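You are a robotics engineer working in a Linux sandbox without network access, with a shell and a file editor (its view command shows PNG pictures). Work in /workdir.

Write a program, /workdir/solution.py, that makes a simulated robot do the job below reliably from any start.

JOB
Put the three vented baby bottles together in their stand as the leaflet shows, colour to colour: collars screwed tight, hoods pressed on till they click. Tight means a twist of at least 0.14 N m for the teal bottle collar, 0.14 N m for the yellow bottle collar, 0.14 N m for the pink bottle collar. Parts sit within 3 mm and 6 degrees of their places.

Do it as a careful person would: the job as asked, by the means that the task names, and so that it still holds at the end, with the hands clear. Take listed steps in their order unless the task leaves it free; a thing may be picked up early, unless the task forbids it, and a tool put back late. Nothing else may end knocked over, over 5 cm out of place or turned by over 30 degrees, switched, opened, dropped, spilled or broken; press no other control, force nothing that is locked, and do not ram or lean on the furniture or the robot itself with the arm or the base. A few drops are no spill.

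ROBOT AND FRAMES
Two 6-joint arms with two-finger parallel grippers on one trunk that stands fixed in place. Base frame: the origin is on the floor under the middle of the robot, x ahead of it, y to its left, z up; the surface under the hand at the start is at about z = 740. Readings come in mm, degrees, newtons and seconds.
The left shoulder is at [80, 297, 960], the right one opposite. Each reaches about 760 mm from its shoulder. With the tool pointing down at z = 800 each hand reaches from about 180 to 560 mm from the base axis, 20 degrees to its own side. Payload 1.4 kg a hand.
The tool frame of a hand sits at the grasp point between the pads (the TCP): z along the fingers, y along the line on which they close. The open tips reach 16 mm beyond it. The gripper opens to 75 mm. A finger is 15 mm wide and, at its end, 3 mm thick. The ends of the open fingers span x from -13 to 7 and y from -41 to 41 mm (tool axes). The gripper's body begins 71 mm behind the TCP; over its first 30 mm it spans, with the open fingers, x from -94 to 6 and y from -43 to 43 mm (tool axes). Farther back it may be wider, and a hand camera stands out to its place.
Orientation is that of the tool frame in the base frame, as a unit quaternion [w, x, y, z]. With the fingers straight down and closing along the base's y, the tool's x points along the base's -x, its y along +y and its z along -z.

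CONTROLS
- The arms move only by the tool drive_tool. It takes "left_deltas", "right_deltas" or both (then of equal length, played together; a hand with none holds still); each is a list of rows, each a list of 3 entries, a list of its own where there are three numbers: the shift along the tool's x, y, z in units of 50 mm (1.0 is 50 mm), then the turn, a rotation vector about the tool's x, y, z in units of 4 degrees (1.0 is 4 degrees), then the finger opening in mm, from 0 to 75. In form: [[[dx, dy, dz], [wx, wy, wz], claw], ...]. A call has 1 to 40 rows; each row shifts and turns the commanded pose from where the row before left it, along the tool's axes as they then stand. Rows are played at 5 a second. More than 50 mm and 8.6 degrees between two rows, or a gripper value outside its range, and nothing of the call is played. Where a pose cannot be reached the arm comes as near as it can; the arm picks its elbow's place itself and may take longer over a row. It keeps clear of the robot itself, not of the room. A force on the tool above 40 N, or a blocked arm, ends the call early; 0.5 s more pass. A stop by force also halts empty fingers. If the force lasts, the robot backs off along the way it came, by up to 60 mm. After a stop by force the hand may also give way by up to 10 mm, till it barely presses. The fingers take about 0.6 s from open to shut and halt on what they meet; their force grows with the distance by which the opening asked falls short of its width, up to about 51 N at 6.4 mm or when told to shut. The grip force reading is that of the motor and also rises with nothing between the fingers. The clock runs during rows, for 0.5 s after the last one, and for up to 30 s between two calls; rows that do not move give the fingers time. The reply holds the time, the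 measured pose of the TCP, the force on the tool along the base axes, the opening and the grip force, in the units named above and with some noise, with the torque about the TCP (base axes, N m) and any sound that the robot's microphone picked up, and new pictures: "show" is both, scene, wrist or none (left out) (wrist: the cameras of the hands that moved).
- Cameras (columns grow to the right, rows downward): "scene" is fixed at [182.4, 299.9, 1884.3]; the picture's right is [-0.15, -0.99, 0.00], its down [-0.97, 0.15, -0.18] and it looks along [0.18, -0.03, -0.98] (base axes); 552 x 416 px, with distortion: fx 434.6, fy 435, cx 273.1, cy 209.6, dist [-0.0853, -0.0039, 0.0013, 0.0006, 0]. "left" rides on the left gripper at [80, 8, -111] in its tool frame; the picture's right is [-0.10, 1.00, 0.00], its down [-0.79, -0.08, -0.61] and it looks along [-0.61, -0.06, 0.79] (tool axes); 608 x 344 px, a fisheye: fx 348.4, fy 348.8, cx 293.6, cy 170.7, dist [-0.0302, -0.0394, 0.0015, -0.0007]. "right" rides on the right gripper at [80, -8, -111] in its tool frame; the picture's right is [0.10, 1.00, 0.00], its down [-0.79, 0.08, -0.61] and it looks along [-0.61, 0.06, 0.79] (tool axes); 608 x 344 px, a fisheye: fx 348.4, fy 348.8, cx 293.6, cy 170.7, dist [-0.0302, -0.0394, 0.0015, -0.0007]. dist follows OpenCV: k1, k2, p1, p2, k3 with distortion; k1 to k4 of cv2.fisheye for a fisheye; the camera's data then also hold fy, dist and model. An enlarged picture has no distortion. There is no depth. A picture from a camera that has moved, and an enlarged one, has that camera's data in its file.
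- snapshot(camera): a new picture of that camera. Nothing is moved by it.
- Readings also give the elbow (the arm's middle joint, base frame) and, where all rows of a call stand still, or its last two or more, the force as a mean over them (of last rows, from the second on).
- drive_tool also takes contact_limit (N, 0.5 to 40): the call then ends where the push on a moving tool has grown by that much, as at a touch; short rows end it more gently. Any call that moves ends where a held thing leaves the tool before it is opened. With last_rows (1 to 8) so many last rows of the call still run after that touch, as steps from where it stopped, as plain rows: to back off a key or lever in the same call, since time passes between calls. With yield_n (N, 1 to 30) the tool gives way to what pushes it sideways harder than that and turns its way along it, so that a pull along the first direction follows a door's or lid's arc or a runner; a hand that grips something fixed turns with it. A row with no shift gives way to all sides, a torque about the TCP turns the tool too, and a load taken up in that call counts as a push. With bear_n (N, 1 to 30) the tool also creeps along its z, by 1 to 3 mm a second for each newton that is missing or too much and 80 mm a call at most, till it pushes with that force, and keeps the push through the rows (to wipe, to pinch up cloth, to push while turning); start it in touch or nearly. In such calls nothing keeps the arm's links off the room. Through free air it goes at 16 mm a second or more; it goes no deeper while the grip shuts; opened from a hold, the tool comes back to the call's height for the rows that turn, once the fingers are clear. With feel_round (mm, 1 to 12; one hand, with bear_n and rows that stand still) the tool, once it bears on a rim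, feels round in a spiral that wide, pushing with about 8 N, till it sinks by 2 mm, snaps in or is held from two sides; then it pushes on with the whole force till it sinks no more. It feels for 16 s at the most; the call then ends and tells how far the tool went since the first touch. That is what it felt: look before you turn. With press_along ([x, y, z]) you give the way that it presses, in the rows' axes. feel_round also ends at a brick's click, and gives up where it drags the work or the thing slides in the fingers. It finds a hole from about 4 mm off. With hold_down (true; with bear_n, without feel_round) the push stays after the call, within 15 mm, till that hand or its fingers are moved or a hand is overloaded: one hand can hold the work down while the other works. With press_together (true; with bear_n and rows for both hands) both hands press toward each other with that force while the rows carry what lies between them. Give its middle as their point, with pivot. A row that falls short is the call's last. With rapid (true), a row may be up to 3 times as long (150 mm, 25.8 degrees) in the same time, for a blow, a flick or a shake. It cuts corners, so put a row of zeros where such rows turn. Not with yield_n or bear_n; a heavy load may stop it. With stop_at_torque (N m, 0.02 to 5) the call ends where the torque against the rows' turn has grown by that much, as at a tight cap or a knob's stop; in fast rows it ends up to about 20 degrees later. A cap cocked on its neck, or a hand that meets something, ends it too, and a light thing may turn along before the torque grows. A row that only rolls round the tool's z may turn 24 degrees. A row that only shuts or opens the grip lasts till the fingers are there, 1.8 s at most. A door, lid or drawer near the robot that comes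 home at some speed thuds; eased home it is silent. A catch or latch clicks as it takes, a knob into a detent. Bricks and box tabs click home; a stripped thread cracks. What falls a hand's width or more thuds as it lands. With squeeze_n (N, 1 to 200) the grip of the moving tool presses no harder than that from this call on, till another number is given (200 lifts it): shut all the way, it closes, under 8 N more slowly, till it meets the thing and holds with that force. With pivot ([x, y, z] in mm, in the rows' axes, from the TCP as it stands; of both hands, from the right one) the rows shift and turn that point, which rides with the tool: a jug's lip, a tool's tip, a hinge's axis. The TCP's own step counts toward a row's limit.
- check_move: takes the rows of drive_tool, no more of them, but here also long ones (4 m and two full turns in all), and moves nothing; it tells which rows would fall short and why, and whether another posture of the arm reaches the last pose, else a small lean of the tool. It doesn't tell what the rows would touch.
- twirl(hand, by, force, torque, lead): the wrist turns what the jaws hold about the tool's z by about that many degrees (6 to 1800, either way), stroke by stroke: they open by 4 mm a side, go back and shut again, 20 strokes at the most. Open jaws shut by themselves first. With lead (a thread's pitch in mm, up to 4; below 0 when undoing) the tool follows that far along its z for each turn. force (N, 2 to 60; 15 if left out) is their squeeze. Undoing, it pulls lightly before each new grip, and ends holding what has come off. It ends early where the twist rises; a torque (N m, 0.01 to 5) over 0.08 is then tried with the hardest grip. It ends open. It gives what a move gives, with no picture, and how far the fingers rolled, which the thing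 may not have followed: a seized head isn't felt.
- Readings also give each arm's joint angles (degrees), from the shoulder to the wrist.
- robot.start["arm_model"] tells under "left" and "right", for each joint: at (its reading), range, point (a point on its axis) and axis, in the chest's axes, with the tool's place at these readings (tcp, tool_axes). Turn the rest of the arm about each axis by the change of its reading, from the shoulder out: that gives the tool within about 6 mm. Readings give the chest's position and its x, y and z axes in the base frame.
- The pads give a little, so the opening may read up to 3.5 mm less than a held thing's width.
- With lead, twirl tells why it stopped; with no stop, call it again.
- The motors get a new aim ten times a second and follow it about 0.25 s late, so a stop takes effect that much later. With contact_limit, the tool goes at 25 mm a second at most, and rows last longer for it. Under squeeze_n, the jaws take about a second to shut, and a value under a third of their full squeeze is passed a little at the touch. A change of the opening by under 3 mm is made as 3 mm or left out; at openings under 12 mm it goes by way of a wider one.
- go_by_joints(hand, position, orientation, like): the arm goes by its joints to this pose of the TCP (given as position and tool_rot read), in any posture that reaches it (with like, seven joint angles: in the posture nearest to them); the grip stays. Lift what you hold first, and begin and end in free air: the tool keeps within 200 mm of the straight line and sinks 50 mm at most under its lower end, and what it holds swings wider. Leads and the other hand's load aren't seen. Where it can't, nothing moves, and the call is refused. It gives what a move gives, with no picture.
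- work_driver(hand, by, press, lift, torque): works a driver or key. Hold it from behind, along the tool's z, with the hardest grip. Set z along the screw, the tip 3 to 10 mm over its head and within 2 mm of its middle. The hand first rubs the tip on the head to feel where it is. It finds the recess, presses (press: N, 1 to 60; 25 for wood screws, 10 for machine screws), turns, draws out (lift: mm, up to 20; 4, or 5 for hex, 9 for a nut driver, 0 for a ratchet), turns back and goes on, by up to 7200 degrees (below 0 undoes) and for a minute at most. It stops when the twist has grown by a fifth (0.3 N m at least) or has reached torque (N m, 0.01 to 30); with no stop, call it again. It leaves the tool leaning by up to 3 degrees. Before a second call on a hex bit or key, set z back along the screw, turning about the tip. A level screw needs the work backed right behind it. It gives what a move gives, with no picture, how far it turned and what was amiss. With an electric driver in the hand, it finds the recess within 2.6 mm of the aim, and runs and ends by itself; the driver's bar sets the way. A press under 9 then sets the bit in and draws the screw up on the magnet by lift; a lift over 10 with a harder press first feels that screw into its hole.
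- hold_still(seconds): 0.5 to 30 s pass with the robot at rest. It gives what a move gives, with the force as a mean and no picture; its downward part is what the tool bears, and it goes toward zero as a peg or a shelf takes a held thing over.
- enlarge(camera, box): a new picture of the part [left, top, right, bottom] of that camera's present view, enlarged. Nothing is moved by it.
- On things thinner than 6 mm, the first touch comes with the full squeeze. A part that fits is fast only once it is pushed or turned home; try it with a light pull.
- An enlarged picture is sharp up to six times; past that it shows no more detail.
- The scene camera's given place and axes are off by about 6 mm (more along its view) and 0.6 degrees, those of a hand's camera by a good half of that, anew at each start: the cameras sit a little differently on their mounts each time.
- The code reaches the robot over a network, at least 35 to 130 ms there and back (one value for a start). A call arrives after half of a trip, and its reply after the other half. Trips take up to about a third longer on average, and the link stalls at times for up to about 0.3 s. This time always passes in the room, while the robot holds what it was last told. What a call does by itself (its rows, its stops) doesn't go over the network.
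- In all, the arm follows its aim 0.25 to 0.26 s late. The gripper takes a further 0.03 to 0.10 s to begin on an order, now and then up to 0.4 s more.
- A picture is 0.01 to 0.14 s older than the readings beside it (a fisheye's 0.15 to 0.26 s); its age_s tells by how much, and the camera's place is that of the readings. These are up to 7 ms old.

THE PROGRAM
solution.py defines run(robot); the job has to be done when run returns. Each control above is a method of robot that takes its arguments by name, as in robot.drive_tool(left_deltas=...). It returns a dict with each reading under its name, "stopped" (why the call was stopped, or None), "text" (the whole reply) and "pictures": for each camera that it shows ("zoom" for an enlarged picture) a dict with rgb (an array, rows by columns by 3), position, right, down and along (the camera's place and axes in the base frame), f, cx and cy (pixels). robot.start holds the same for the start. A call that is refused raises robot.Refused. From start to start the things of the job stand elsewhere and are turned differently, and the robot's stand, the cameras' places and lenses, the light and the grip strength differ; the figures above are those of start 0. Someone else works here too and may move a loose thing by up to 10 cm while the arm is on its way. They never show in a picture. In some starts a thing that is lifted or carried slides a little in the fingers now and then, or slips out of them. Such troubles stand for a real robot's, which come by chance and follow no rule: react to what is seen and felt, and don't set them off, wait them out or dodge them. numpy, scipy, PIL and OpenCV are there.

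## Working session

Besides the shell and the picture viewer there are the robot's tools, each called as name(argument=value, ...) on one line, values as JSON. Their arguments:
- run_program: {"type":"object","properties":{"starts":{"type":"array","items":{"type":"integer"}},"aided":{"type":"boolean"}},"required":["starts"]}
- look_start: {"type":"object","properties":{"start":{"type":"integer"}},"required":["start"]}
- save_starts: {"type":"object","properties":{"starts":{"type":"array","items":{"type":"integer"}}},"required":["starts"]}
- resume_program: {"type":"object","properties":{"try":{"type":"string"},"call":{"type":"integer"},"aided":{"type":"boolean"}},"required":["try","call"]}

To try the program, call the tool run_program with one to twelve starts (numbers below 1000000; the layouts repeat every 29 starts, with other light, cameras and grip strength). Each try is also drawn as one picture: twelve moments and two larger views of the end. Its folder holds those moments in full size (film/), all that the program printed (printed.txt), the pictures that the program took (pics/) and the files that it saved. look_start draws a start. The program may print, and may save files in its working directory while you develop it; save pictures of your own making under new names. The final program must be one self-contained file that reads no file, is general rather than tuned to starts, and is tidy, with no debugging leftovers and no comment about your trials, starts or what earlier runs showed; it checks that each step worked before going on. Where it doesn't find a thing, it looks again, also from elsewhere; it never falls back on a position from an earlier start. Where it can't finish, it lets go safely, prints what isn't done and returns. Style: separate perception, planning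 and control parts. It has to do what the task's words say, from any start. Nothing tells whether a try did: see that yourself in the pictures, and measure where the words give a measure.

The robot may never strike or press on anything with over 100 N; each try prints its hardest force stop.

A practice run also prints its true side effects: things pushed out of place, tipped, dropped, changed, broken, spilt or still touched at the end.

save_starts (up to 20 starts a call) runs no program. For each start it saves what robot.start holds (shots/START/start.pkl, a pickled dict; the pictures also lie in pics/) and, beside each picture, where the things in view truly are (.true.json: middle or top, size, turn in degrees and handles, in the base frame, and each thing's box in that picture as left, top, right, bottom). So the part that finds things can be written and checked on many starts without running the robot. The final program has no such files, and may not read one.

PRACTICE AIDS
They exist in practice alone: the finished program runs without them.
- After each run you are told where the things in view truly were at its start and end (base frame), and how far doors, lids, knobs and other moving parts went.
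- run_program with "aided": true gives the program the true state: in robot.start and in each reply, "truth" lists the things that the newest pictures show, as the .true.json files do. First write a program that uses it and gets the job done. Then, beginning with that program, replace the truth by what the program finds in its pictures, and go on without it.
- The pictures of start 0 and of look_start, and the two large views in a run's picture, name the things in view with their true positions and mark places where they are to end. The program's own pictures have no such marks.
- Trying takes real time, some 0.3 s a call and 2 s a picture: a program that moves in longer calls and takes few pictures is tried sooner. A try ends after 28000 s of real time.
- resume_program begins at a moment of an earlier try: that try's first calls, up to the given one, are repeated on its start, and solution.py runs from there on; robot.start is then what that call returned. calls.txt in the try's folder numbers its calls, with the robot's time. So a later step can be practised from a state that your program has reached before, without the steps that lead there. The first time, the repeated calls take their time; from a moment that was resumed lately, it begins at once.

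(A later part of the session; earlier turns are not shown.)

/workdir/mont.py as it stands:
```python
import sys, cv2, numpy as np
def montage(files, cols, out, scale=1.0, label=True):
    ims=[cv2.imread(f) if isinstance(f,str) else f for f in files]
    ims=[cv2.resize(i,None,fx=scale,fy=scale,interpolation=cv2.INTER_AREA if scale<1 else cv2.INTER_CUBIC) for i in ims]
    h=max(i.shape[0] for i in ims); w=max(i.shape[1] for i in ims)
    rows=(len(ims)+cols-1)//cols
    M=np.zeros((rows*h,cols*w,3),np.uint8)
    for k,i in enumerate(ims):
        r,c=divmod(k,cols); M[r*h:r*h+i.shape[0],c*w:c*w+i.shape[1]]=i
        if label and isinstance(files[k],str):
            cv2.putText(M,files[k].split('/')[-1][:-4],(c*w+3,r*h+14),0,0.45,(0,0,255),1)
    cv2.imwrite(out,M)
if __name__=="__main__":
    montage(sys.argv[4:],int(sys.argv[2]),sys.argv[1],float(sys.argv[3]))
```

```bash
cd /workdir && ls runs/076_start318328 && grep -n "" runs/076_start318328/calls.txt | sed -n 95,200p | cut -c1-200; ls runs/076_start318328/pics | head -120 | tr '\n' ' '
```

```text
calls.txt
film
film.png
pics
printed.txt
solution.py
95:95 203.1 s drive_tool
96:96 203.2 s snapshot
97:97 206.7 s drive_tool
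98:98 206.8 s snapshot
99:99 209.0 s drive_tool
100:100 209.1 s snapshot
101:101 212.2 s drive_tool
102:102 214.6 s drive_tool
103:103 214.6 s snapshot
104:104 217.5 s drive_tool
105:105 219.9 s drive_tool
106:106 220.0 s snapshot
107:107 222.3 s drive_tool
108:108 225.3 s drive_tool
109:109 225.4 s snapshot
110:110 230.7 s drive_tool
111:111 230.7 s snapshot
112:112 232.7 s drive_tool
113:113 234.9 s drive_tool
114:114 235.0 s snapshot
115:115 238.3 s drive_tool
116:116 240.8 s drive_tool
117:117 240.8 s snapshot
118:118 243.5 s drive_tool
119:119 245.1 s drive_tool
120:120 247.3 s drive_tool
121:121 250.3 s drive_tool
122:122 250.4 s snapshot
123:123 254.5 s drive_tool
124:124 254.6 s snapshot
125:125 258.3 s drive_tool
126:126 258.4 s snapshot
127:127 261.2 s drive_tool
128:128 263.6 s drive_tool
129:129 266.0 s drive_tool
130:130 268.4 s drive_tool
131:131 270.7 s drive_tool
132:132 270.8 s snapshot
133:133 273.4 s drive_tool
134:134 273.4 s snapshot
135:135 275.0 s drive_tool
136:136 278.0 s drive_tool
137:137 278.0 s snapshot
138:138 283.7 s drive_tool
139:139 283.7 s snapshot
140:140 284.9 s drive_tool
141:141 287.2 s drive_tool
142:142 287.3 s snapshot
143:143 290.5 s drive_tool
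144:144 292.9 s drive_tool
145:145 295.3 s drive_tool
146:146 297.6 s drive_tool
147:147 297.7 s snapshot
148:148 300.6 s drive_tool
149:149 302.2 s drive_tool
150:150 304.4 s drive_tool
151:151 308.6 s drive_tool
152:152 308.6 s snapshot
153:153 312.8 s drive_tool
154:154 312.8 s snapshot
155:155 316.8 s drive_tool
156:156 316.8 s snapshot
157:157 319.4 s drive_tool
158:158 319.5 s snapshot
159:159 321.1 s drive_tool
160:160 324.1 s drive_tool
161:161 324.2 s snapshot
162:162 329.2 s drive_tool
163:163 329.3 s snapshot
164:164 330.4 s drive_tool
165:165 332.9 s drive_tool
166:166 333.0 s snapshot
167:167 336.2 s drive_tool
168:168 338.7 s drive_tool
169:169 341.3 s drive_tool
170:170 343.9 s drive_tool
171:171 346.7 s drive_tool
172:172 346.8 s snapshot
173:173 350.1 s drive_tool
174:174 352.1 s drive_tool
175:175 353.3 s drive_tool
176:176 356.1 s drive_tool
177:177 357.1 s drive_tool
178:178 361.2 s drive_tool
179:179 361.3 s snapshot
180:180 362.9 s drive_tool
181:181 365.5 s drive_tool
182:182 366.5 s drive_tool
183:183 368.7 s drive_tool
184:184 368.8 s snapshot
185:185 389.3 s drive_tool
186:186 389.4 s snapshot
187:187 408.6 s drive_tool
188:188 408.7 s snapshot
189:189 431.6 s drive_tool
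190:190 431.6 s enlarge
191:191 431.7 s enlarge
192:192 431.8 s enlarge
193:193 431.9 s enlarge
194:194 432.0 s enlarge
195:195 432.1 s enlarge
196:196 455.4 s drive_tool
197:197 455.5 s snapshot
198:198 468.1 s drive_tool
199:199 469.1 s drive_tool
200:200 473.8 s drive_tool
000_left.json 000_left.png 000_right.json 000_right.png 000_scene.json 000_scene.png 004_zoom.json 004_zoom.png 005_zoom.json 005_zoom.png 006_zoom.json 006_zoom.png 007_zoom.json 007_zoom.png 008_zoom.json 008_zoom.png 009_zoom.json 009_zoom.png 012_left.json 012_left.png 015_left.json 015_left.png 017_left.json 017_left.png 020_left.json 020_left.png 022_left.json 022_left.png 025_left.json 025_left.png 029_right.json 029_right.png 032_right.json 032_right.png 034_right.json 034_right.png 037_right.json 037_right.png 041_left.json 041_left.png 044_left.json 044_left.png 049_left.json 049_left.png 056_left.json 056_left.png 058_left.json 058_left.png 061_left.json 061_left.png 063_left.json 063_left.png 069_left.json 069_left.png 073_left.json 073_left.png 076_left.json 076_left.png 079_left.json 079_left.png 083_left.json 083_left.png 089_left.json 089_left.png 091_left.json 091_left.png 094_left.json 094_left.png 096_left.json 096_left.png 100_left.json 100_left.png 103_left.json 103_left.png 106_left.json 106_left.png 109_left.json 109_left.png 112_left.json 112_left.png 118_left.json 118_left.png 121_left.json 121_left.png 123_left.json 123_left.png 126_left.json 126_left.png 130_left.json 130_left.png 133_left.json 133_left.png 135_left.json 135_left.png 139_left.json 139_left.png 142_left.json 142_left.png 148_left.json 148_left.png 150_left.json 150_left.png 153_left.json 153_left.png 159_left.json 159_left.png 162_left.json 162_left.png 165_left.json 165_left.png 167_left.json 167_left.png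 170_left.json 170_left.png 176_left.json 176_left.png 182_left.json 182_left.png 184_left.json 184_left.png 
```

View /workdir/runs/076_start318328/film.png

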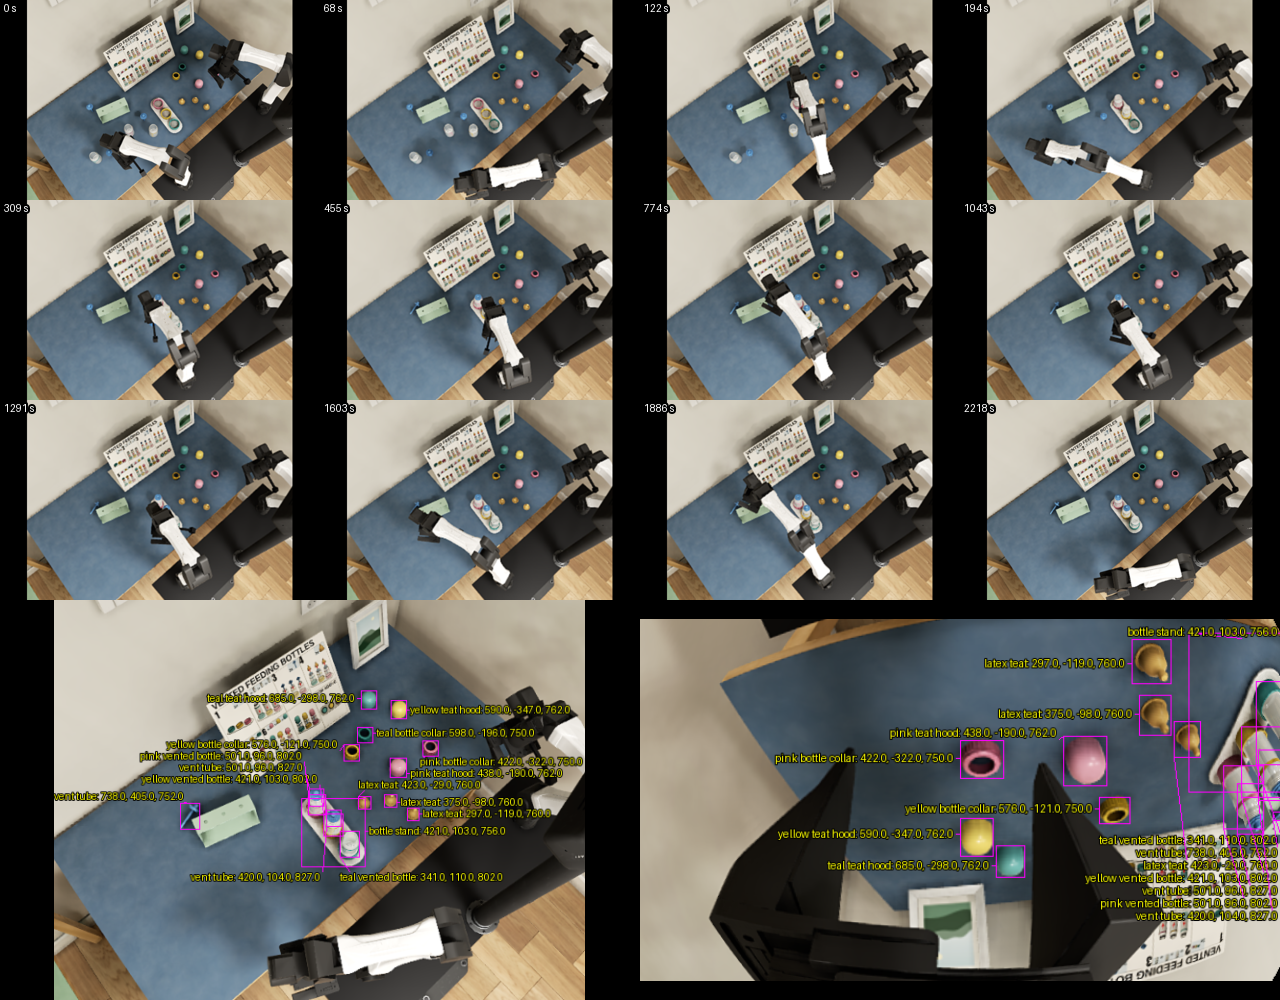

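```bash
cd /workdir && wc -l src/* && cat src/g_*.py
```

```text
   200 src/a_geometry.py
   364 src/b_vision.py
   337 src/c_finding.py
   163 src/d_atlas.py
   292 src/e_eyes.py
   378 src/f_planning.py
   191 src/g_control.py
   521 src/h_job.py
  2446 total


# ======================================================================================
# Control, part 1: two soft arms with friction in their joints.
# ======================================================================================

class Rig:
    """The link to the robot: keeps both arms' readings up to date and notes what is heard."""

    def __init__(self, robot, models):
        self.robot, self.heard, self.thudded = robot, "", False
        self.arms = {side: Arm(self, models[side], robot.start) for side in SIDES}

    def drive(self, arm, rows, **options):
        try:
            reply = self.robot.drive_tool(**{arm.side + "_deltas": rows}, **options)
        except self.robot.Refused as refusal:
            raise Setback("a move was refused") from refusal
        sounds = " ".join(line for line in reply["text"].splitlines() if line.startswith("heard"))
        self.heard, self.thudded = self.heard + sounds, self.thudded or "thud" in sounds
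        for each in self.arms.values():
            each.read(reply)
        if reply["stopped"] or "out of reach" in reply["text"]:
            self.aim_anew(reply)
            raise Setback(reply["stopped"] or "the arm can't get there")

    def aim_anew(self, reply):
        """After a call that has ended early, the rows go on from where the hands are."""
        for side, arm in self.arms.items():
            if reply["stopped"] or f"{side} hand out of reach" in reply["text"]:
                arm.aim = forward(side, arm.q)
            if f"{side} hand out of reach" in reply["text"]:
                with contextlib.suppress(self.robot.Refused):
                    arm.read(self.robot.go_by_joints(hand=side, position=reply[side + "_position"],
                                                     orientation=reply[side + "_tool_rot"]))


class Arm:
    """Drives one arm in joint space. Each joint's aim leads the joint by what its friction takes."""

    STIFFNESS = np.array([80.0, 80.0, 80.0, 10.0, 10.0, 10.0])
    FRICTION = np.array([0.45, 0.55, 0.98, 1.14, 0.95, 0.9]) * DEG
    FRICTION_BY_LOAD = np.array([0, 0.12, 0, 0.11, 0, 0]) * DEG
    SAG = np.array([0, -0.32, -0.15, -0.03, 0, 0]) * DEG
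    LAG = np.array([0, 0, 0, 0.09, 0.09, 0.09])
    LEAST_STEP = np.array([0.03, 0.03, 0.03, 0.06, 0.08, 0.15]) * DEG
    PLAY = 0.12 * DEG
    SCATTER = np.array([0.1, 0.17, 0.25, 0.25, 0.2, 0.15]) * DEG
    DRIFT = np.r_[np.full(3, 0.45), np.full(3, 0.06 * DEG)]
    FINE = [0, 1, 3]
    RUN_UP = np.array([0.45, -1.2, 0, -1.0, 0, 0]) * DEG
    WRIST_GIVE = 1.0 * DEG

    def __init__(self, rig, model, readings):
        self.rig, self.side, self.model = rig, model.side, model
        self.read(readings)
        self.aim, self.claw = forward(self.side, self.q), self.gap
        self.slack, self.held, self.taken = np.zeros(6), None, None

    def read(self, reply):
        side, s = self.side, SIDES[self.side]
        j = reply[side + "_joint angles"]
        q = np.array([s * j[0], j[1], j[3], j[4], s * (j[5] - 90), s * j[6]]) * DEG
        shifts = jacobian(side, q)[:3]
        missing = np.array(reply[side + "_position"]) - forward(side, q)[0]
        self.q = q + shifts.T @ np.linalg.solve(shifts @ shifts.T + np.eye(3) * (0.2 / (0.03 * DEG)) ** 2, missing)
        self.gap = float(np.clip(reply[side + "_finger_gap"], 0, WIDEST))
        self.moment = np.array(reply[side + "_moment"])

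    def pose(self):
        return self.model.tool(self.q, self.slack)

    def where(self, spot):
        """Where a spot that rides with the tool is."""
        tcp, axes = self.pose()
        return tcp + axes @ spot

    def play(self, aims):
        """Sends joint aims as rows of tool steps, one aim to a row unless the step is too long."""
        rows, poses = [], []
        tcp, axes = self.aim
        for goal, goal_axes in zip(*forward(self.side, np.array(aims))):
            shift, spin = goal - tcp, turn_of(axes.T @ goal_axes)
            parts = int(max(np.linalg.norm(shift) / 49, np.linalg.norm(spin) / (8.5 * DEG))) + 1
            for _ in range(parts):
                rows.append([(axes.T @ shift / parts / 50).tolist(), (spin / parts / (4 * DEG)).tolist(), self.claw])
                tcp, axes = tcp + shift / parts, axes @ turn(spin / parts)
                poses.append((tcp, axes))
        for first in range(0, len(rows), 40):
            self.rig.drive(self, rows[first:first + 40])
            self.aim = poses[first:first + 40][-1]

    def follow(self, path, push=0.0, free=False):
        """Takes the joints along a path, a point to a row: through free air, or pushing down with some force."""
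        if (freedom(np.array(path)) < min(freedom(self.q), 0) - 2 * DEG).any():
            raise Setback("the way leads out of reach")
        aims, leads, start, at, way = [], [], self.q, self.q, np.zeros(6)
        for q, force in zip(path, np.broadcast_to(push, len(path))):
            going = np.abs(q - at) > self.LEAST_STEP
            way, step = np.where(going, np.sign(q - at), way), np.where(going, q - at, 0)
            at, self.slack = at + step, np.clip(self.slack + step / self.PLAY, -1, 1)
            tcp, axes = forward(self.side, q)
            load = jacobian(self.side, q, tcp + axes @ PINCH)[2] * -force / 1000
            aims.append(at + self.SAG + load / self.STIFFNESS)
            leads.append(way * (self.FRICTION + self.FRICTION_BY_LOAD * np.abs(weight_torques(self.side, q))))
        speeds = np.gradient(np.array([self.q, *path, path[-1]]), 0.2, axis=0)[1:-1]
        self.play([*(np.array(aims) + leads + speeds * self.LAG), *(aims[-1] + k * leads[-1] for k in (1, 0.5))])
        if free:
            self.trim(path[-1], (way != 0) | (np.abs(self.q - start) > self.SCATTER))

    def trim(self, goal, moved):
        """The pose that the rows add up to drifts from the one reckoned here; what the joints miss by tells how far."""
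        rates = (np.linalg.inv(jacobian(self.side, self.q)) * self.DRIFT / self.SCATTER[:, None])[moved]
        misses = np.clip((self.q - goal) / self.SCATTER, -3.5, 3.5)[moved]
        drift = self.DRIFT * np.linalg.solve(rates.T @ rates + np.eye(6), rates.T @ misses)
        self.aim = self.aim[0] + drift[:3], turn(drift[3:]) @ self.aim[1]

    def travel(self, path, pace=34.0, **manner):
        """Goes along a fine path of joint angles at about pace mm to a row, starting and ending gently."""
        path = np.array([self.q, *path])
        tcps, axes = forward(self.side, path)
        turns = np.arccos(np.clip(((axes[1:] * axes[:-1]).sum((1, 2)) - 1) / 2, -1, 1))
        steps = np.max([np.linalg.norm(np.diff(tcps, axis=0), axis=1) / pace, turns / (6 * DEG),
                        np.abs(np.diff(path[:, 1:4], axis=0)).max(1) / (5 * DEG)], axis=0)
        lengths = np.r_[0, np.cumsum(np.nan_to_num(steps))]
        count = int(lengths[-1] + 4)
        speed = np.minimum(np.minimum(np.arange(count) + 1, (count - np.arange(count)) ** 2 / 5), 3)
        marks = lengths[-1] * np.cumsum(speed) / speed.sum()
        self.follow(np.array([np.interp(marks, lengths, angles) for angles in path.T]).T, **manner)

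    def rise(self, turns):
        """Turns the joints slowly by these angles, as far as their limits allow."""
        self.travel(np.clip(np.linspace(self.q, self.q + turns, 4)[1:], JOINT_LOW + DEG, JOINT_HIGH - DEG), pace=14)

    def glide(self, tcp, axes, pace=12.0):
        """Takes the pinch point along a straight line; where it must, the tool leans outward to stay within reach."""
        start, start_axes = self.where(PINCH), self.pose()[1]
        share = np.linspace(0, 1, 9)[1:, None]
        turns = Rotation.from_rotvec(share * turn_of(axes @ start_axes.T)).as_matrix() @ start_axes
        leans = (rot_z(self.q[0]) @ rot_y(np.arange(20) * -DEG) @ rot_z(-self.q[0]))[:, None] @ turns
        slack = np.clip(self.slack + np.nan_to_num(self.model.joints(tcp, axes) - self.q) / self.PLAY, -1, 1)
        q = self.model.joints(start + (tcp + axes @ PINCH - start) * share - leans @ PINCH, leans, slack)
        self.travel(q[(freedom(q) > DEG).argmax(0), np.arange(len(share))], pace)

    def fine_step(self, spot, goal):
        """The turns of base, shoulder and pitch joint that take a spot of the tool to a goal, and their levers."""
        step, levers = np.zeros((2, 6))
        for _ in range(3):
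            tcp, axes = self.model.tool(self.q + step, self.slack)
            point = forward(self.side, self.q + step)[0] + axes @ spot
            rates = jacobian(self.side, self.q + step, point)[:3, self.FINE]
            step[self.FINE] += np.linalg.solve(rates, goal - tcp - axes @ spot)
            levers[self.FINE] = np.linalg.norm(rates, axis=0)
        return step, levers

    def settle(self, spot, goal, across, height=np.inf):
        """Repeats a short run-up with each joint that friction has left off its mark; tells whether any was.

        With no tolerance in height the shoulder stays, so that sinking is all that is left to do.
        A wrist that gives way shows that the hand has met something; it is then pushed no farther.
        """
        steer, wrist = np.zeros(6), self.q[4:]
        for attempt in range(8):
            step, levers = self.fine_step(spot, goal)
            off = np.abs(step) * levers > [across, height, 1, across, 1, 1]
            touching = np.abs(self.q[4:] - wrist).max() > self.WRIST_GIVE
            if touching and (off * np.abs(step) * levers).max() > 6:
                raise Setback("something is in the hand's way")
            if touching or not off.any():
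                break
            steer += 0.3 * step * off * (attempt > 0)
            play = (-np.sign(self.RUN_UP) - self.slack) * self.model.errors[ArmModel.PLAY]
            stroke = np.outer((0.7, 1, 1, 0.6, 0.3, 0.1, 0), self.RUN_UP)
            self.follow(self.q + off * (step + play + steer + stroke), free=True)
        return attempt > 0

    def sink(self, spot, height):
        """Lowers a spot of the tool to a height by the shoulder alone, which keeps it on a known arc."""
        step = np.zeros(6)
        step[1] = (height - self.where(spot)[2]) / jacobian(self.side, self.q, self.where(spot))[2, 1]
        self.follow([self.q + k * step for k in (0.25, 0.5, 0.7, 0.85, 0.95, 1)])

    def orbit(self, centre, axis, angle, push=0.0, advance=0.0, start=None):
        """Turns the hand clockwise round an axis through its pinch point, from its present axes or from start."""
        share = np.linspace(0, 1, int(abs(angle) / (5 * DEG)) + 2)[1:, None]
        axes = Rotation.from_rotvec(-share * angle * axis).as_matrix() @ (self.pose()[1] if start is None else start)
        self.travel(self.model.joints(centre - share * advance * axis - axes @ PINCH, axes), push=push)

    def grip(self, opening, squeeze=None):
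        self.claw = float(min(opening, WIDEST))
        self.rig.drive(self, [[[0, 0, 0], [0, 0, 0], self.claw]] * 2, **({"squeeze_n": squeeze} if squeeze else {}))
```

```bash
cd /workdir && P=runs/076_start318328/pics && python3 mont.py tmp/m.png 2 1.3 $P/165_left.png $P/167_left.png $P/170_left.png $P/176_left.png $P/182_left.png $P/184_left.png; ls $P | sed -n 120,150p | tr '\n' ' '
```

```text
184_left.png 186_left.json 186_left.png 188_left.json 188_left.png 191_left.json 191_left.png 194_left.json 194_left.png 197_left.json 197_left.png 204_left.json 204_left.png 211_left.json 211_left.png 217_left.json 217_left.png 220_left.json 220_left.png 222_left.json 222_left.png 225_zoom.json 225_zoom.png 226_zoom.json 226_zoom.png 227_zoom.json 227_zoom.png 228_zoom.json 228_zoom.png 229_zoom.json 229_zoom.png 
```

View /workdir/tmp/m.png

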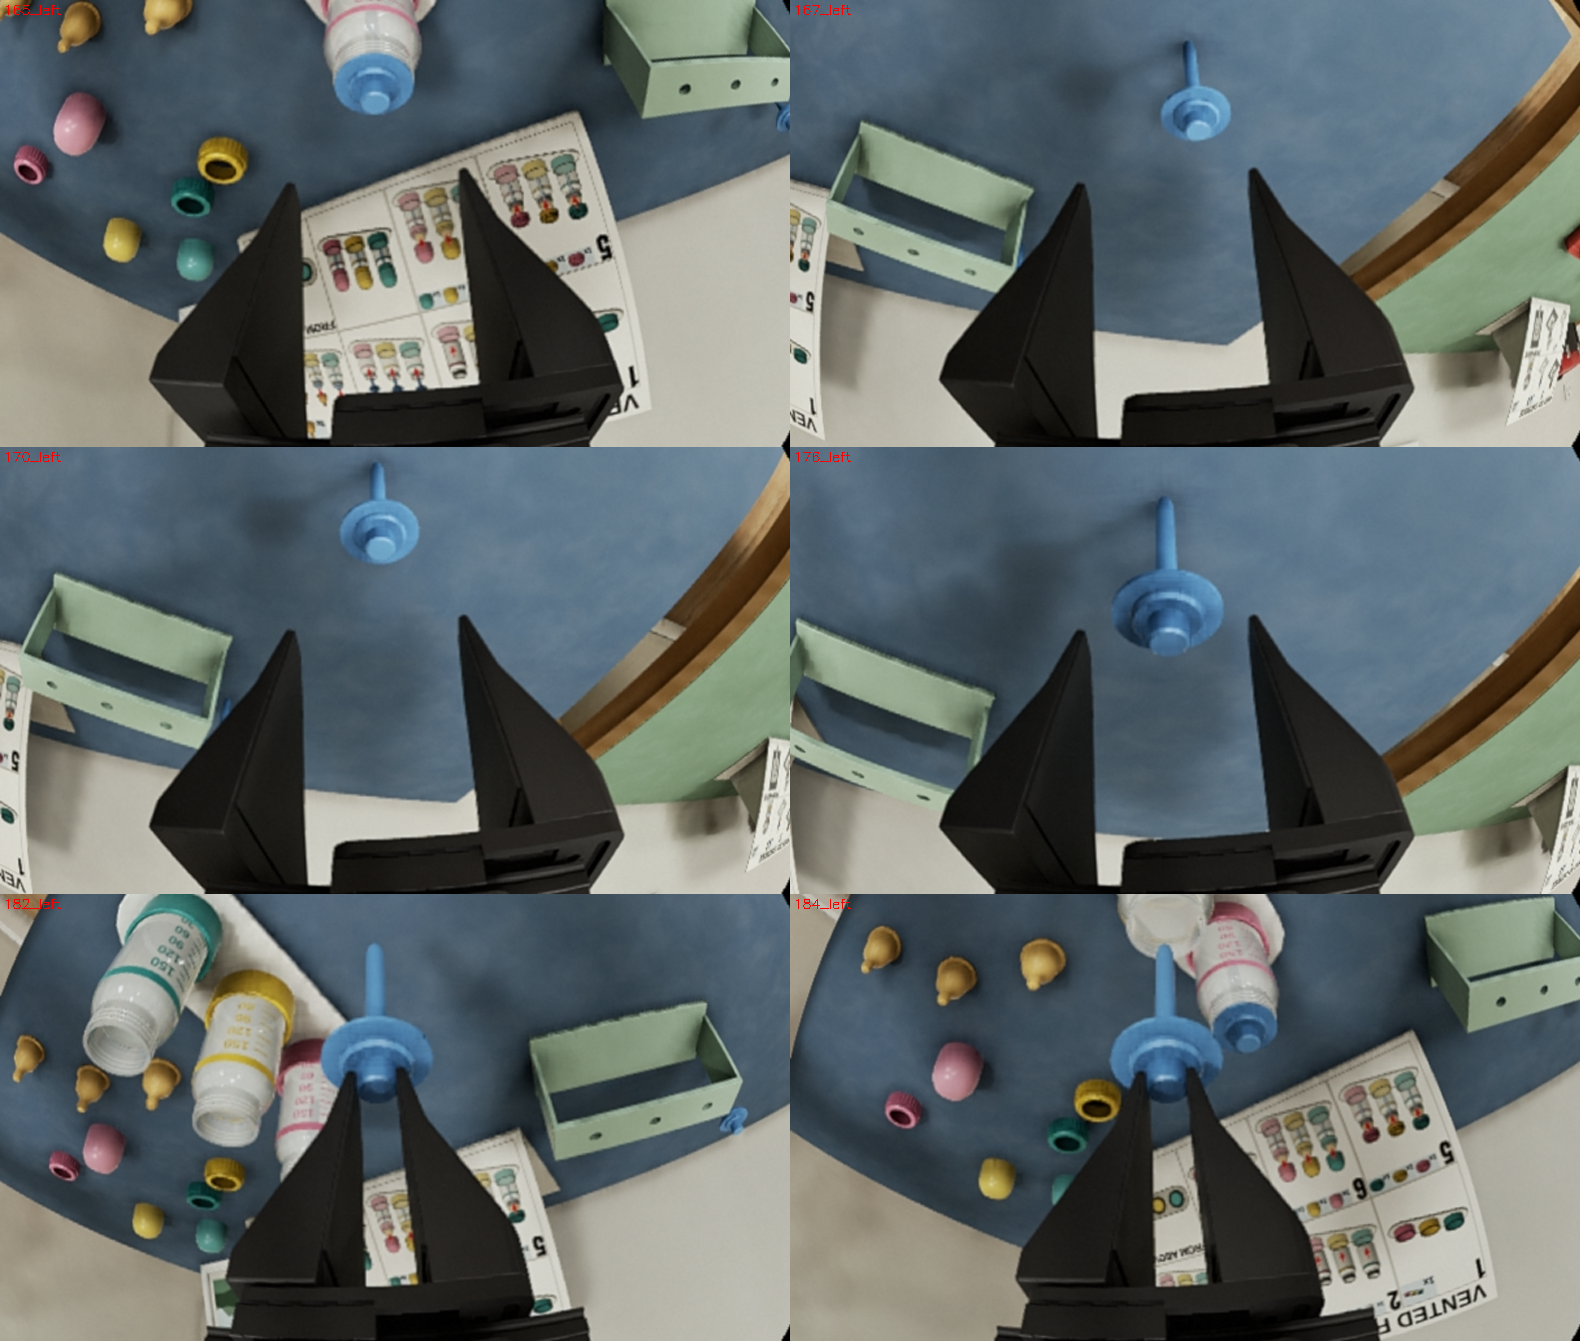

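```bash
cd /workdir && cat src/h_job.py
```

```text
# ======================================================================================
# Control, part 2: the skills. Each checks its outcome and raises Setback if it failed.
# ======================================================================================

class Hands:
    RUN_DOWN = 570 * DEG
    SCREW_PUSH = 11.0
    TIGHT = 0.55
    SCREWED_SEAT = 104.0
    TRIES_WITH_GRIP = 2

    def __init__(self, rig, eyes, planner):
        self.rig, self.arms, self.eyes, self.planner = rig, rig.arms, eyes, planner
        self.last_handled, self.last_grip, self.tries_with_grip = None, None, 0

    def other(self, arm):
        return self.arms[OTHER_SIDE[arm.side]]

    def nearest(self, part):
        return self.arms["left" if part.foot[1] > 0 else "right"]

    def go(self, arm, goal, more=()):
        arm.travel(self.planner.route(arm, goal, more), free=True)

    def park(self, arm):
        goal = (WAITING if arm.held else PARKED)[arm.side]
        if np.abs(arm.q - goal).max() > 5 * DEG:
            self.go(arm, goal)

    def use(self, side):
        """An arm, with the other one out of its way; if the two block each other, this one backs off first."""
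        arm = self.arms[side]
        try:
            self.park(self.other(arm))
        except Setback:
            self.park(arm)
            self.park(self.other(arm))
        return arm

    def inspect(self, arm, landmark, near):
        """Makes sure from well above that a loose part or the stand is still where it was, or finds it close by."""
        self.last_handled = arm, landmark
        group = self.eyes.known("well") if landmark.kind == "well" else [landmark]
        for q in self.planner.vantages(arm, landmark, near):
            self.go(arm, q)
            view = self.eyes.look(arm, toppled=not stands(landmark))
            if arm.held:
                self.eyes.refit_held(view, arm)
            if landmark not in self.eyes.merits:
                break
            if set(group) & set(self.eyes.confirmed):
                return
            self.eyes.doubt(group)
        for body in group:
            self.eyes.forget(body)
        raise Setback(f"the {landmark} is not where it was")

    def reach_for(self, arm, part, held, axes):
        """Brings the open fingers round a part; returns the part as measured on the way."""
        tcp, axes = carrying(held, part, axes)
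        arm.grip(opening_for(part))
        self.go(arm, arm.model.joints(tcp - APPROACH * axes[:, 2], axes))
        self.eyes.doubt([part])
        seen = self.eyes.locate(self.eyes.look(arm, toppled=not stands(part)), part, sway_of(part), faint=True)
        if seen is None:
            self.eyes.forget(part)
            raise Setback(f"the {part} is not to be seen in front of the hand")
        tcp, axes = carrying(held, seen, axes)
        arm.glide(tcp + 1.5 * UP, axes)
        arm.settle(PINCH, tcp + axes @ PINCH, 1.8, 1.5)
        in_tool = seen.within(*arm.pose())
        view = self.eyes.look(arm, toppled=not stands(part))
        seen = self.eyes.relocate(view, in_tool.carried(*arm.pose()), pinched_at(held))
        arm.settle(PINCH, seen.at(pinched_at(held)), 3.0, 2.8)
        return seen

    def close_on(self, arm, part):
        how = HANDLING[part.kind]
        arm.grip(how.width + 7)
        arm.grip(0, how.squeeze)
        if not self.grips(arm, part):
            raise Setback(f"the fingers missed the {part} and stopped {arm.gap:.0f} mm apart")

    def grips(self, arm, part):
        return arm.claw == 0 and HANDLING[part.kind].least < arm.gap < HANDLING[part.kind].width + 5

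    def leave(self, arm, part):
        """Opens the fingers and draws them back along themselves."""
        arm.grip(opening_for(part))
        arm.held = None
        tcp, axes = arm.pose()
        arm.glide(tcp - APPROACH * axes[:, 2] + 2 * UP, axes)

    def pick(self, move, well=None):
        """Picks up a loose part, or the top one out of a well."""
        self.last_grip = move.side, move.held
        arm, part = self.use(move.side), move.part
        _, axes = self.planner.stance(arm.side, move.held, part)
        self.inspect(arm, well or part, arm.model.joints(*carrying(move.held, part, axes)))
        part = well.contents()[-1] if well else part
        if part.colour != move.held.colour:
            raise Setback(f"the {move.held} has turned out to be {part.colour}")
        cost, axes = self.planner.stance(arm.side, move.held, part)
        if cost > min(move.cost + Planner.DIRECT, Planner.HOPELESS):
            raise Setback(f"the {part} needs another grip")
        seen = self.reach_for(arm, part, move.held, axes)
        self.close_on(arm, part)
        tcp, axes = arm.pose()
        arm.held = arm.taken = centred(seen.within(tcp, axes))
        self.tries_with_grip = 0
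        if well:
            well.stack.pop()
        self.eyes.forget(part)
        arm.glide(tcp + way_out(part, axes), axes)
        return arm

    def put_down(self, arm, spot):
        """Stands the held part on the table."""
        _, axes = self.planner.stance(arm.side, arm.held, spot)
        for height in (70, 14):
            tcp, axes = carrying(arm.held, spot.moved(spot.foot + height * UP), axes)
            if height == 70:
                self.go(arm, arm.model.joints(tcp, axes))
            else:
                arm.glide(tcp, axes)
            self.eyes.refit_held(self.eyes.look(arm), arm)
        arm.glide(*carrying(arm.held, spot.moved(spot.foot - 2.5 * UP), axes), pace=5)
        xy = arm.where(arm.held.foot)[:2]
        part = spot.moved(np.r_[xy, TABLE], UP) if comes_to_stand(spot) else spot.moved(np.r_[xy, spot.foot[2]])
        self.last_handled = arm, part
        self.leave(arm, part)
        self.eyes.note(part, 3, (2, 2, 0.3) if stands(spot) else (4, 4, 0.3))

    def sight_seat(self, arm, well):
        """Measures the held part and, if the picture has room for it, its seat; returns the seat."""
        view = self.eyes.look(arm)
        if not (self.grips(arm, arm.held) and self.eyes.refit_held(view, arm)):
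            raise Setback(f"the {arm.held} is not to be seen in the fingers")
        if well not in self.eyes.merits:
            raise Setback(f"the {well} is not where it was")
        return self.eyes.seat(view, well, arm.held)

    def insert(self, arm, well):
        """Sets the held part into a well, or onto what the well holds."""
        self.tries_with_grip += 1
        how = HANDLING[arm.held.kind]
        seat = arm.held.moved(well.at(how.seat), UP)
        _, axes = self.planner.stance(arm.side, arm.held, seat)
        self.inspect(arm, well, arm.model.joints(*carrying(arm.held, seat, axes)))
        seat = seat.moved(well.at(how.seat))
        tcp, axes = carrying(arm.held, seat, self.planner.stance(arm.side, arm.held, seat)[1])
        self.go(arm, arm.model.joints(tcp + way_out(seat, axes), axes))
        self.sight_seat(arm, well)
        if self.rig.thudded:
            raise Setback("something has fallen")
        self.rig.heard = ""
        for beyond, hover in ((0, 9), (-0.5, 14), (-1.5, 14)):
            home, short = self.lower(arm, well, axes, beyond, hover)
            if seat.kind == "hood":
                home = "snap" in self.rig.heard or home and self.press_home(arm)
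            if home or short > how.narrow + 6:
                break
        if not home and (seat.kind == "hood" or short > max(5.5, how.slack + 2)):
            self.withdraw(arm, well, seat)
            raise Setback(f"the {seat} doesn't go home")
        well.stack.append(seat.moved(how.seat * UP))
        self.last_handled = arm, seat
        self.leave(arm, seat)
        self.eyes.atlas.loosen(well, (1, 1, 0))
        if seat.kind != "hood":
            self.check_seated(arm, well)

    def withdraw(self, arm, well, seat):
        """Lifts a part that has jammed, to be gripped anew, and makes sure of what was under it."""
        self.tries_with_grip = self.TRIES_WITH_GRIP
        tcp, axes = arm.pose()
        arm.glide(tcp + way_out(seat, axes), axes, pace=6)
        if well.stack:
            self.check_seated(arm, well)

    def lower(self, arm, well, axes, beyond, hover):
        """Lines the held part up, hovering over its seat or a little beyond, and lets it down.

        Tells whether it is home, and by how much it has stopped short.
        """
        how, aside = HANDLING[arm.held.kind], beyond * unit(axes[:, 0] * [-1, -1, 0])
        arm.glide(*carrying(arm.held, arm.held.moved(well.at(how.seat + how.narrow + hover), UP), axes), pace=8)
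        for _ in range(2):
            mouth = self.sight_seat(arm, well).at(how.mouth) + aside
            if not arm.settle(arm.held.at(how.mouth), mouth + how.narrow * UP, 1.5 if how.narrow > 20 else 0.7):
                break
        if how.narrow > 20:
            arm.sink(arm.held.foot, mouth[2] + how.narrow - 5)
            arm.glide(*carrying(arm.held, arm.held.moved(mouth - 3 * UP, UP), axes), pace=6)
        else:
            arm.sink(arm.held.at(how.mouth), mouth[2] - 4)
        seat = self.sight_seat(arm, well)
        part = arm.held.carried(*arm.pose())
        return misfit(part, seat, squeezed=True) < 1, (part.at(how.mouth) - seat.at(how.mouth))[2]

    def press_home(self, arm):
        """Pushes the held hood down harder and harder until it clicks."""
        q = arm.q
        arm.grip(0, 42)
        with contextlib.suppress(Setback):
            for force in (12, 18, 23, 27, 31, 34):
                arm.follow([q, q], push=[force - 3, force])
                if "snap" in self.rig.heard:
                    break
            arm.follow([arm.q] * 3, push=[0.6 * force, 0.25 * force, 0])
        return "snap" in self.rig.heard

    def views_of(self, arm, part):
        """Looks at a part from where the hand is and then, as long as more is asked for, from other sides."""
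        yield self.eyes.look(arm)
        for q in self.planner.vantages(arm, part, arm.q):
            self.go(arm, q)
            yield self.eyes.look(arm)

    def check_seated(self, arm, well):
        """Looks whether the top part in a well sits as it should; if in doubt, from other sides too."""
        part, sightings = well.contents()[-1], []
        for count, view in enumerate(self.views_of(arm, part)):
            sightings += filter(None, [self.eyes.audit(view, well)])
            if len(sightings) == 3 or count == 0 and sightings and sightings[0].misfit < 0.65:
                break
        sightings.sort(key=lambda sighting: sighting.misfit)
        if not sightings or np.median([sighting.misfit for sighting in sightings]) > 1:
            well.stack.pop()
            self.last_handled = arm, part
            if sightings:
                self.eyes.note(sightings[len(sightings) // 2].part, 3, (2, 2, 2))
            elif well.stack:
                self.check_seated(arm, well)
            raise Setback(f"the {part} doesn't sit right")

    def check_stand(self):
        """After a fall: makes sure of the parts that only rest on the bottles."""
        for well in self.eyes.known("well"):
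            if top_of(well) in ("vent", "teat", "collar"):
                self.check_seated(self.use(self.nearest(well).side), well)
        self.rig.thudded = False

    def run_down(self, well):
        """Screws a collar down its bottle's neck in the stand, stroke by stroke."""
        collar = well.contents()[-1]
        side, held, axes, stroke = self.planner.screwing(collar)
        self.last_grip = side, held
        arm = self.use(side)
        self.inspect(arm, well, arm.model.joints(*carrying(held, collar, axes)))
        collar = self.reach_for(arm, well.contents()[-1], held, axes)
        top, bottom = collar.at(HANDLING["collar"].grip), well.at(self.SCREWED_SEAT + HANDLING["collar"].grip)
        top[2] = min(top[2], bottom[2] + 6)
        strokes = int(np.ceil(self.RUN_DOWN / stroke))
        for k in range(strokes):
            self.close_on(arm, collar)
            centre = np.r_[top[:2], max(top[2] - 5 * k / strokes, bottom[2])]
            arm.orbit(centre, UP, stroke, self.SCREW_PUSH, 5 / strokes, axes)
            arm.follow([arm.q] * 2)
            if k + 1 < strokes:
                arm.grip(opening_for(collar))
                centre[2] = max(centre[2] - 5 / strokes, bottom[2])
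                arm.orbit(centre, UP, -stroke, start=rot_z(-stroke) @ axes)
                arm.settle(PINCH, centre, 2.0, 2.0)
        self.leave(arm, collar)
        heights = (self.eyes.collar_height(view, well) for view in self.views_of(arm, collar))
        if not any(height < self.SCREWED_SEAT + 2.5 for height in heights):
            raise Setback(f"the {collar} hasn't gone down its thread")
        self.eyes.unite(well.colour)

    def tighten(self, arm):
        """Has the other hand hold the bottle, and turns the collar until it stops hard."""
        helper = self.other(arm)
        place, axes, stroke, held, helper_axes = self.planner.meeting(arm, helper)
        self.go(arm, arm.model.joints(*carrying(arm.held, place, axes)))
        self.eyes.refit_held(self.eyes.look(arm), arm)
        tcp, axes = arm.pose()
        bottle = arm.held.carried(tcp, axes)
        in_the_way = [tcp + hand_points(arm.side, WIDEST) @ axes.T, bottle.points(2.5)]
        goal, helper_axes = carrying(held, bottle, helper_axes)
        helper.grip(WIDEST)
        self.go(helper, helper.model.joints(goal - APPROACH * helper_axes[:, 2], helper_axes), in_the_way)
        helper.glide(goal, helper_axes)
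        with contextlib.suppress(Setback):  # the grip itself will tell whether the hand is near enough
            helper.settle(PINCH, goal + helper_axes @ PINCH, 2.5, 2.5)
        try:
            helper.grip(59)
            helper.grip(0, 40)
            if not self.grips(helper, bottle):
                raise Setback(f"the second hand missed the {bottle}")
            arm.grip(0, 42)
            return self.turn_to_stop(arm, bottle.axis, stroke)
        finally:
            if self.grips(arm, bottle):
                self.leave(helper, bottle)
                self.go(helper, PARKED[helper.side], in_the_way)
            elif self.grips(helper, bottle):
                arm.held = None
                helper.held = helper.taken = bottle.within(*helper.pose())

    def turn_to_stop(self, arm, axis, stroke):
        centre, start = arm.where(PINCH), arm.pose()[1]
        for _ in range(5):
            for angle in np.arange(0, stroke, 5 * DEG):
                arm.orbit(centre, axis, 5 * DEG, start=turn(-angle * axis) @ start)
                if arm.moment @ axis > self.TIGHT:
                    arm.follow([arm.q] * 2)
                    return
            arm.grip(66)
            arm.orbit(centre, axis, -stroke, start=turn(-stroke * axis) @ start)
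            arm.settle(PINCH, centre, 2.0, 2.0)
            self.close_on(arm, arm.held)
        raise Setback(f"the collar of the {arm.held} doesn't come tight")

    def recover(self):
        """After a setback: notes what has left the fingers, and takes the hands up and away from the things."""
        self.planner.failed_grips += filter(None, [self.last_grip])
        self.last_grip = None
        for arm in self.arms.values():
            if arm.held and not self.grips(arm, arm.held):
                self.last_handled = arm, resting(arm.held, arm.where(PINCH)[:2])
                arm.held = None
            with contextlib.suppress(Setback):
                if not arm.held:
                    arm.grip(max(arm.claw, arm.gap + 18))
                if arm.where(PINCH)[2] < 930:
                    self.get_clear(arm)

    def get_clear(self, arm):
        """Raises a hand; if it can't rise, the other arm makes room and this one goes back to its place."""
        try:
            arm.rise(9 * Planner.RAISE)
        except Setback:
            self.other(arm).rise(12 * Planner.RAISE + 12 * Planner.UNFOLD)
            arm.rise(9 * Planner.RAISE)
            self.park(arm)


# ======================================================================================
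# The job: the leaflet's steps in their order, each for all three bottles.
# ======================================================================================

class Job:
    STEPS = ("bottle", "vent", "teat", "collar", "hood")
    PATIENCE = 28
    THOROUGH_AFTER = range(2, 7)

    def __init__(self, robot):
        atlas = Atlas()
        self.rig = Rig(robot, atlas.models)
        self.eyes = Eyes(robot, self.rig.arms, atlas)
        self.planner = Planner(self.eyes, self.rig.arms)
        self.hands = Hands(self.rig, self.eyes, self.planner)
        self.tight, self.unfound, self.searches = set(), 0, 0

    def done(self, step, colour):
        kinds = [part.kind for part in self.eyes.stacks[colour]]
        if step == "collar":
            return "capped" in kinds and colour in self.tight
        return step in kinds or step != "hood" and ("capped", colour) in self.eyes.inventory

    def undone(self):
        return [(step, colour) for step in self.STEPS for colour in COLOURS if not self.done(step, colour)]

    def carry_out(self):
        self.survey()
        rounds, setbacks = collections.Counter(), 0
        while self.undone():
            step = self.undone()[0][0]
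            rounds[step] += 1
            if rounds[step] > self.PATIENCE:
                raise Setback(f"the {step}s take too many tries")
            to_do, self.eyes.thorough = self.undone(), setbacks in self.THOROUGH_AFTER
            try:
                self.advance(step)
            except Setback as setback:
                print(f"Trying again: {setback}.")
                setbacks += 1
                self.hands.recover()
            if len(self.undone()) < len(to_do):
                setbacks = 0
                self.planner.failed_grips.clear()

    def survey(self):
        for arm in self.rig.arms.values():
            arm.travel(np.linspace(arm.q, PARKED[arm.side], 9))
        views = [self.eyes.look(survey=True)]
        self.eyes.slabs = sum(find_fixtures(views), [])
        for arm in self.rig.arms.values():
            for q in LOOKOUTS[arm.side]:
                arm.travel(np.linspace(arm.q, q, 9))
                views.append(self.eyes.look(arm, survey=True))
            arm.travel(np.linspace(arm.q, PARKED[arm.side], 9))
        self.eyes.slabs = sum(find_fixtures(views), [])

    def lookouts(self):
        """Cameras and postures for a search: round the part last handled or the stand, then all over the table."""
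        spots = [self.hands.last_handled] if self.hands.last_handled else []
        if any(part.kind == "well" for part in self.eyes.missing()):
            spots += [(self.hands.nearest(well), well) for well in self.eyes.known("well")[:2]]
        for arm, part in spots:
            for q in self.planner.vantages(arm, part, arm.q):
                yield arm, q
        yield None, None
        self.searches += 1
        aside = np.array([-8, 0, 0, 0, 0, 50]) * DEG * np.sin(2.0 * self.searches)
        for arm in self.rig.arms.values():
            for q in [WAITING[arm.side]] if arm.held else LOOKOUTS[arm.side] + aside:
                yield arm, q

    def search(self):
        for arm, q in self.lookouts():
            if not self.eyes.missing():
                return
            if arm:
                self.hands.go(self.hands.use(arm.side), q)
            else:
                for arm_in_the_way in self.rig.arms.values():
                    self.hands.park(arm_in_the_way)
            self.eyes.look(arm, toppled=True)

    def advance(self, step):
        """Does the next thing that this step of the leaflet needs."""
        if self.rig.thudded:
            self.hands.check_stand()
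        if len(self.eyes.missing()) > self.unfound:
            self.search()
        self.unfound = len(self.eyes.missing())
        wells = [self.eyes.well(colour) for colour in COLOURS if not self.done(step, colour)]
        if None in wells:
            self.unfound = 0
            raise Setback("the stand is not to be seen")
        wells.sort(key=lambda well: -well.foot[0])
        for arm in self.rig.arms.values():
            if arm.held:
                free = [well for well in wells if takes(well, arm.held) and not self.eyes.lying_on(well)]
                return self.deliver(self.hands.use(arm.side), free)
        for well in wells:
            if step == "collar" and top_of(well) == "collar":
                return self.hands.run_down(well)
            if step == "collar" and top_of(well) == "capped":
                bottle = well.contents()[-1]
                costs = self.planner.grips(bottle) + self.planner.seatings(bottle)
                return self.hands.pick(self.planner.move(bottle, costs), well)
        self.fetch(step, wells)

    def candidates(self, kind, well, count):
        if kind == "bottle":
            self.name_bottles()
        parts = self.eyes.known(kind)[:count] if kind in ("vent", "teat") else self.eyes.known(kind, well.colour)[:1]
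        return [part for part in self.eyes.lying_on(well) if takes(well, part)] or parts

    def name_bottles(self):
        """Gives the last bottle the colour that is left over, and looks again at those whose band wasn't seen."""
        bottles = self.eyes.known("bottle")
        named = {body.colour for body in bottles + self.eyes.stacked() if body.kind == "bottle"}
        nameless = [body for body in bottles if not body.colour]
        if len(nameless) == 1 and len(set(COLOURS) - named) == 1:
            nameless[0].colour, = set(COLOURS) - named
        elif nameless and set(COLOURS) - named:
            bottle = nameless[0]
            arm = self.hands.use(self.hands.nearest(bottle).side)
            if not any(bottle.colour for _ in self.hands.views_of(arm, bottle)):
                self.eyes.forget(bottle)
            raise Setback("a bottle's colour wasn't known")

    def fetch(self, step, wells):
        errands, homes = [], {}
        for rank, well in enumerate(wells):
            kind = "capped" if step == "collar" and not well.stack else step
            seat = Body(kind, None if kind in ("vent", "teat") else well.colour, well.at(HANDLING[kind].seat))
            errands += [(part, seat, 3 * rank) for part in self.candidates(kind, well, len(wells))]
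            homes[seat] = well
        if not errands:
            self.unfound = 0
            raise Setback(f"no {step} is to be seen")
        move, seat = self.planner.best_move(errands)
        if move.cost > Planner.HOPELESS:
            self.eyes.forget(move.part)
            raise Setback(f"there is no way to take the {move.part} where it seems to be")
        arm = self.hands.pick(move)
        if move.spot:
            self.hands.put_down(arm, move.spot)
        else:
            self.deliver(arm, [homes[seat]])

    def deliver(self, arm, wells):
        """Takes the part in a hand to one of these wells, or failing that stands it on the table."""
        if arm.held.kind == "capped" and arm.held.colour not in self.tight:
            self.hands.tighten(arm)
            self.tight.add(arm.held.colour)
        for well in wells if self.hands.tries_with_grip < Hands.TRIES_WITH_GRIP else ():
            if self.planner.can_seat(arm, arm.held.moved(well.at(HANDLING[arm.held.kind].seat), UP)):
                return self.hands.insert(arm, well)
        self.hands.put_down(arm, self.planner.stopover(arm))

    def stand_back(self):
        """Puts down whatever is still held and takes the hands away."""
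        for arm in 2 * list(self.rig.arms.values()):
            try:
                if arm.held:
                    self.hands.put_down(self.hands.use(arm.side), self.planner.stopover(arm))
                self.hands.park(arm)
            except Setback:
                self.hands.recover()

    def report(self):
        undone = [f"{colour} {step}" for step, colour in self.undone()]
        print("Not done: " + ", ".join(undone) + "." if undone else "All three bottles are put together.")


def run(robot):
    job = Job(robot)
    for phase in (job.carry_out, job.stand_back):
        try:
            phase()
        except (Setback, robot.Refused) as trouble:
            print(f"Stopping: {trouble}.")
    job.report()
```

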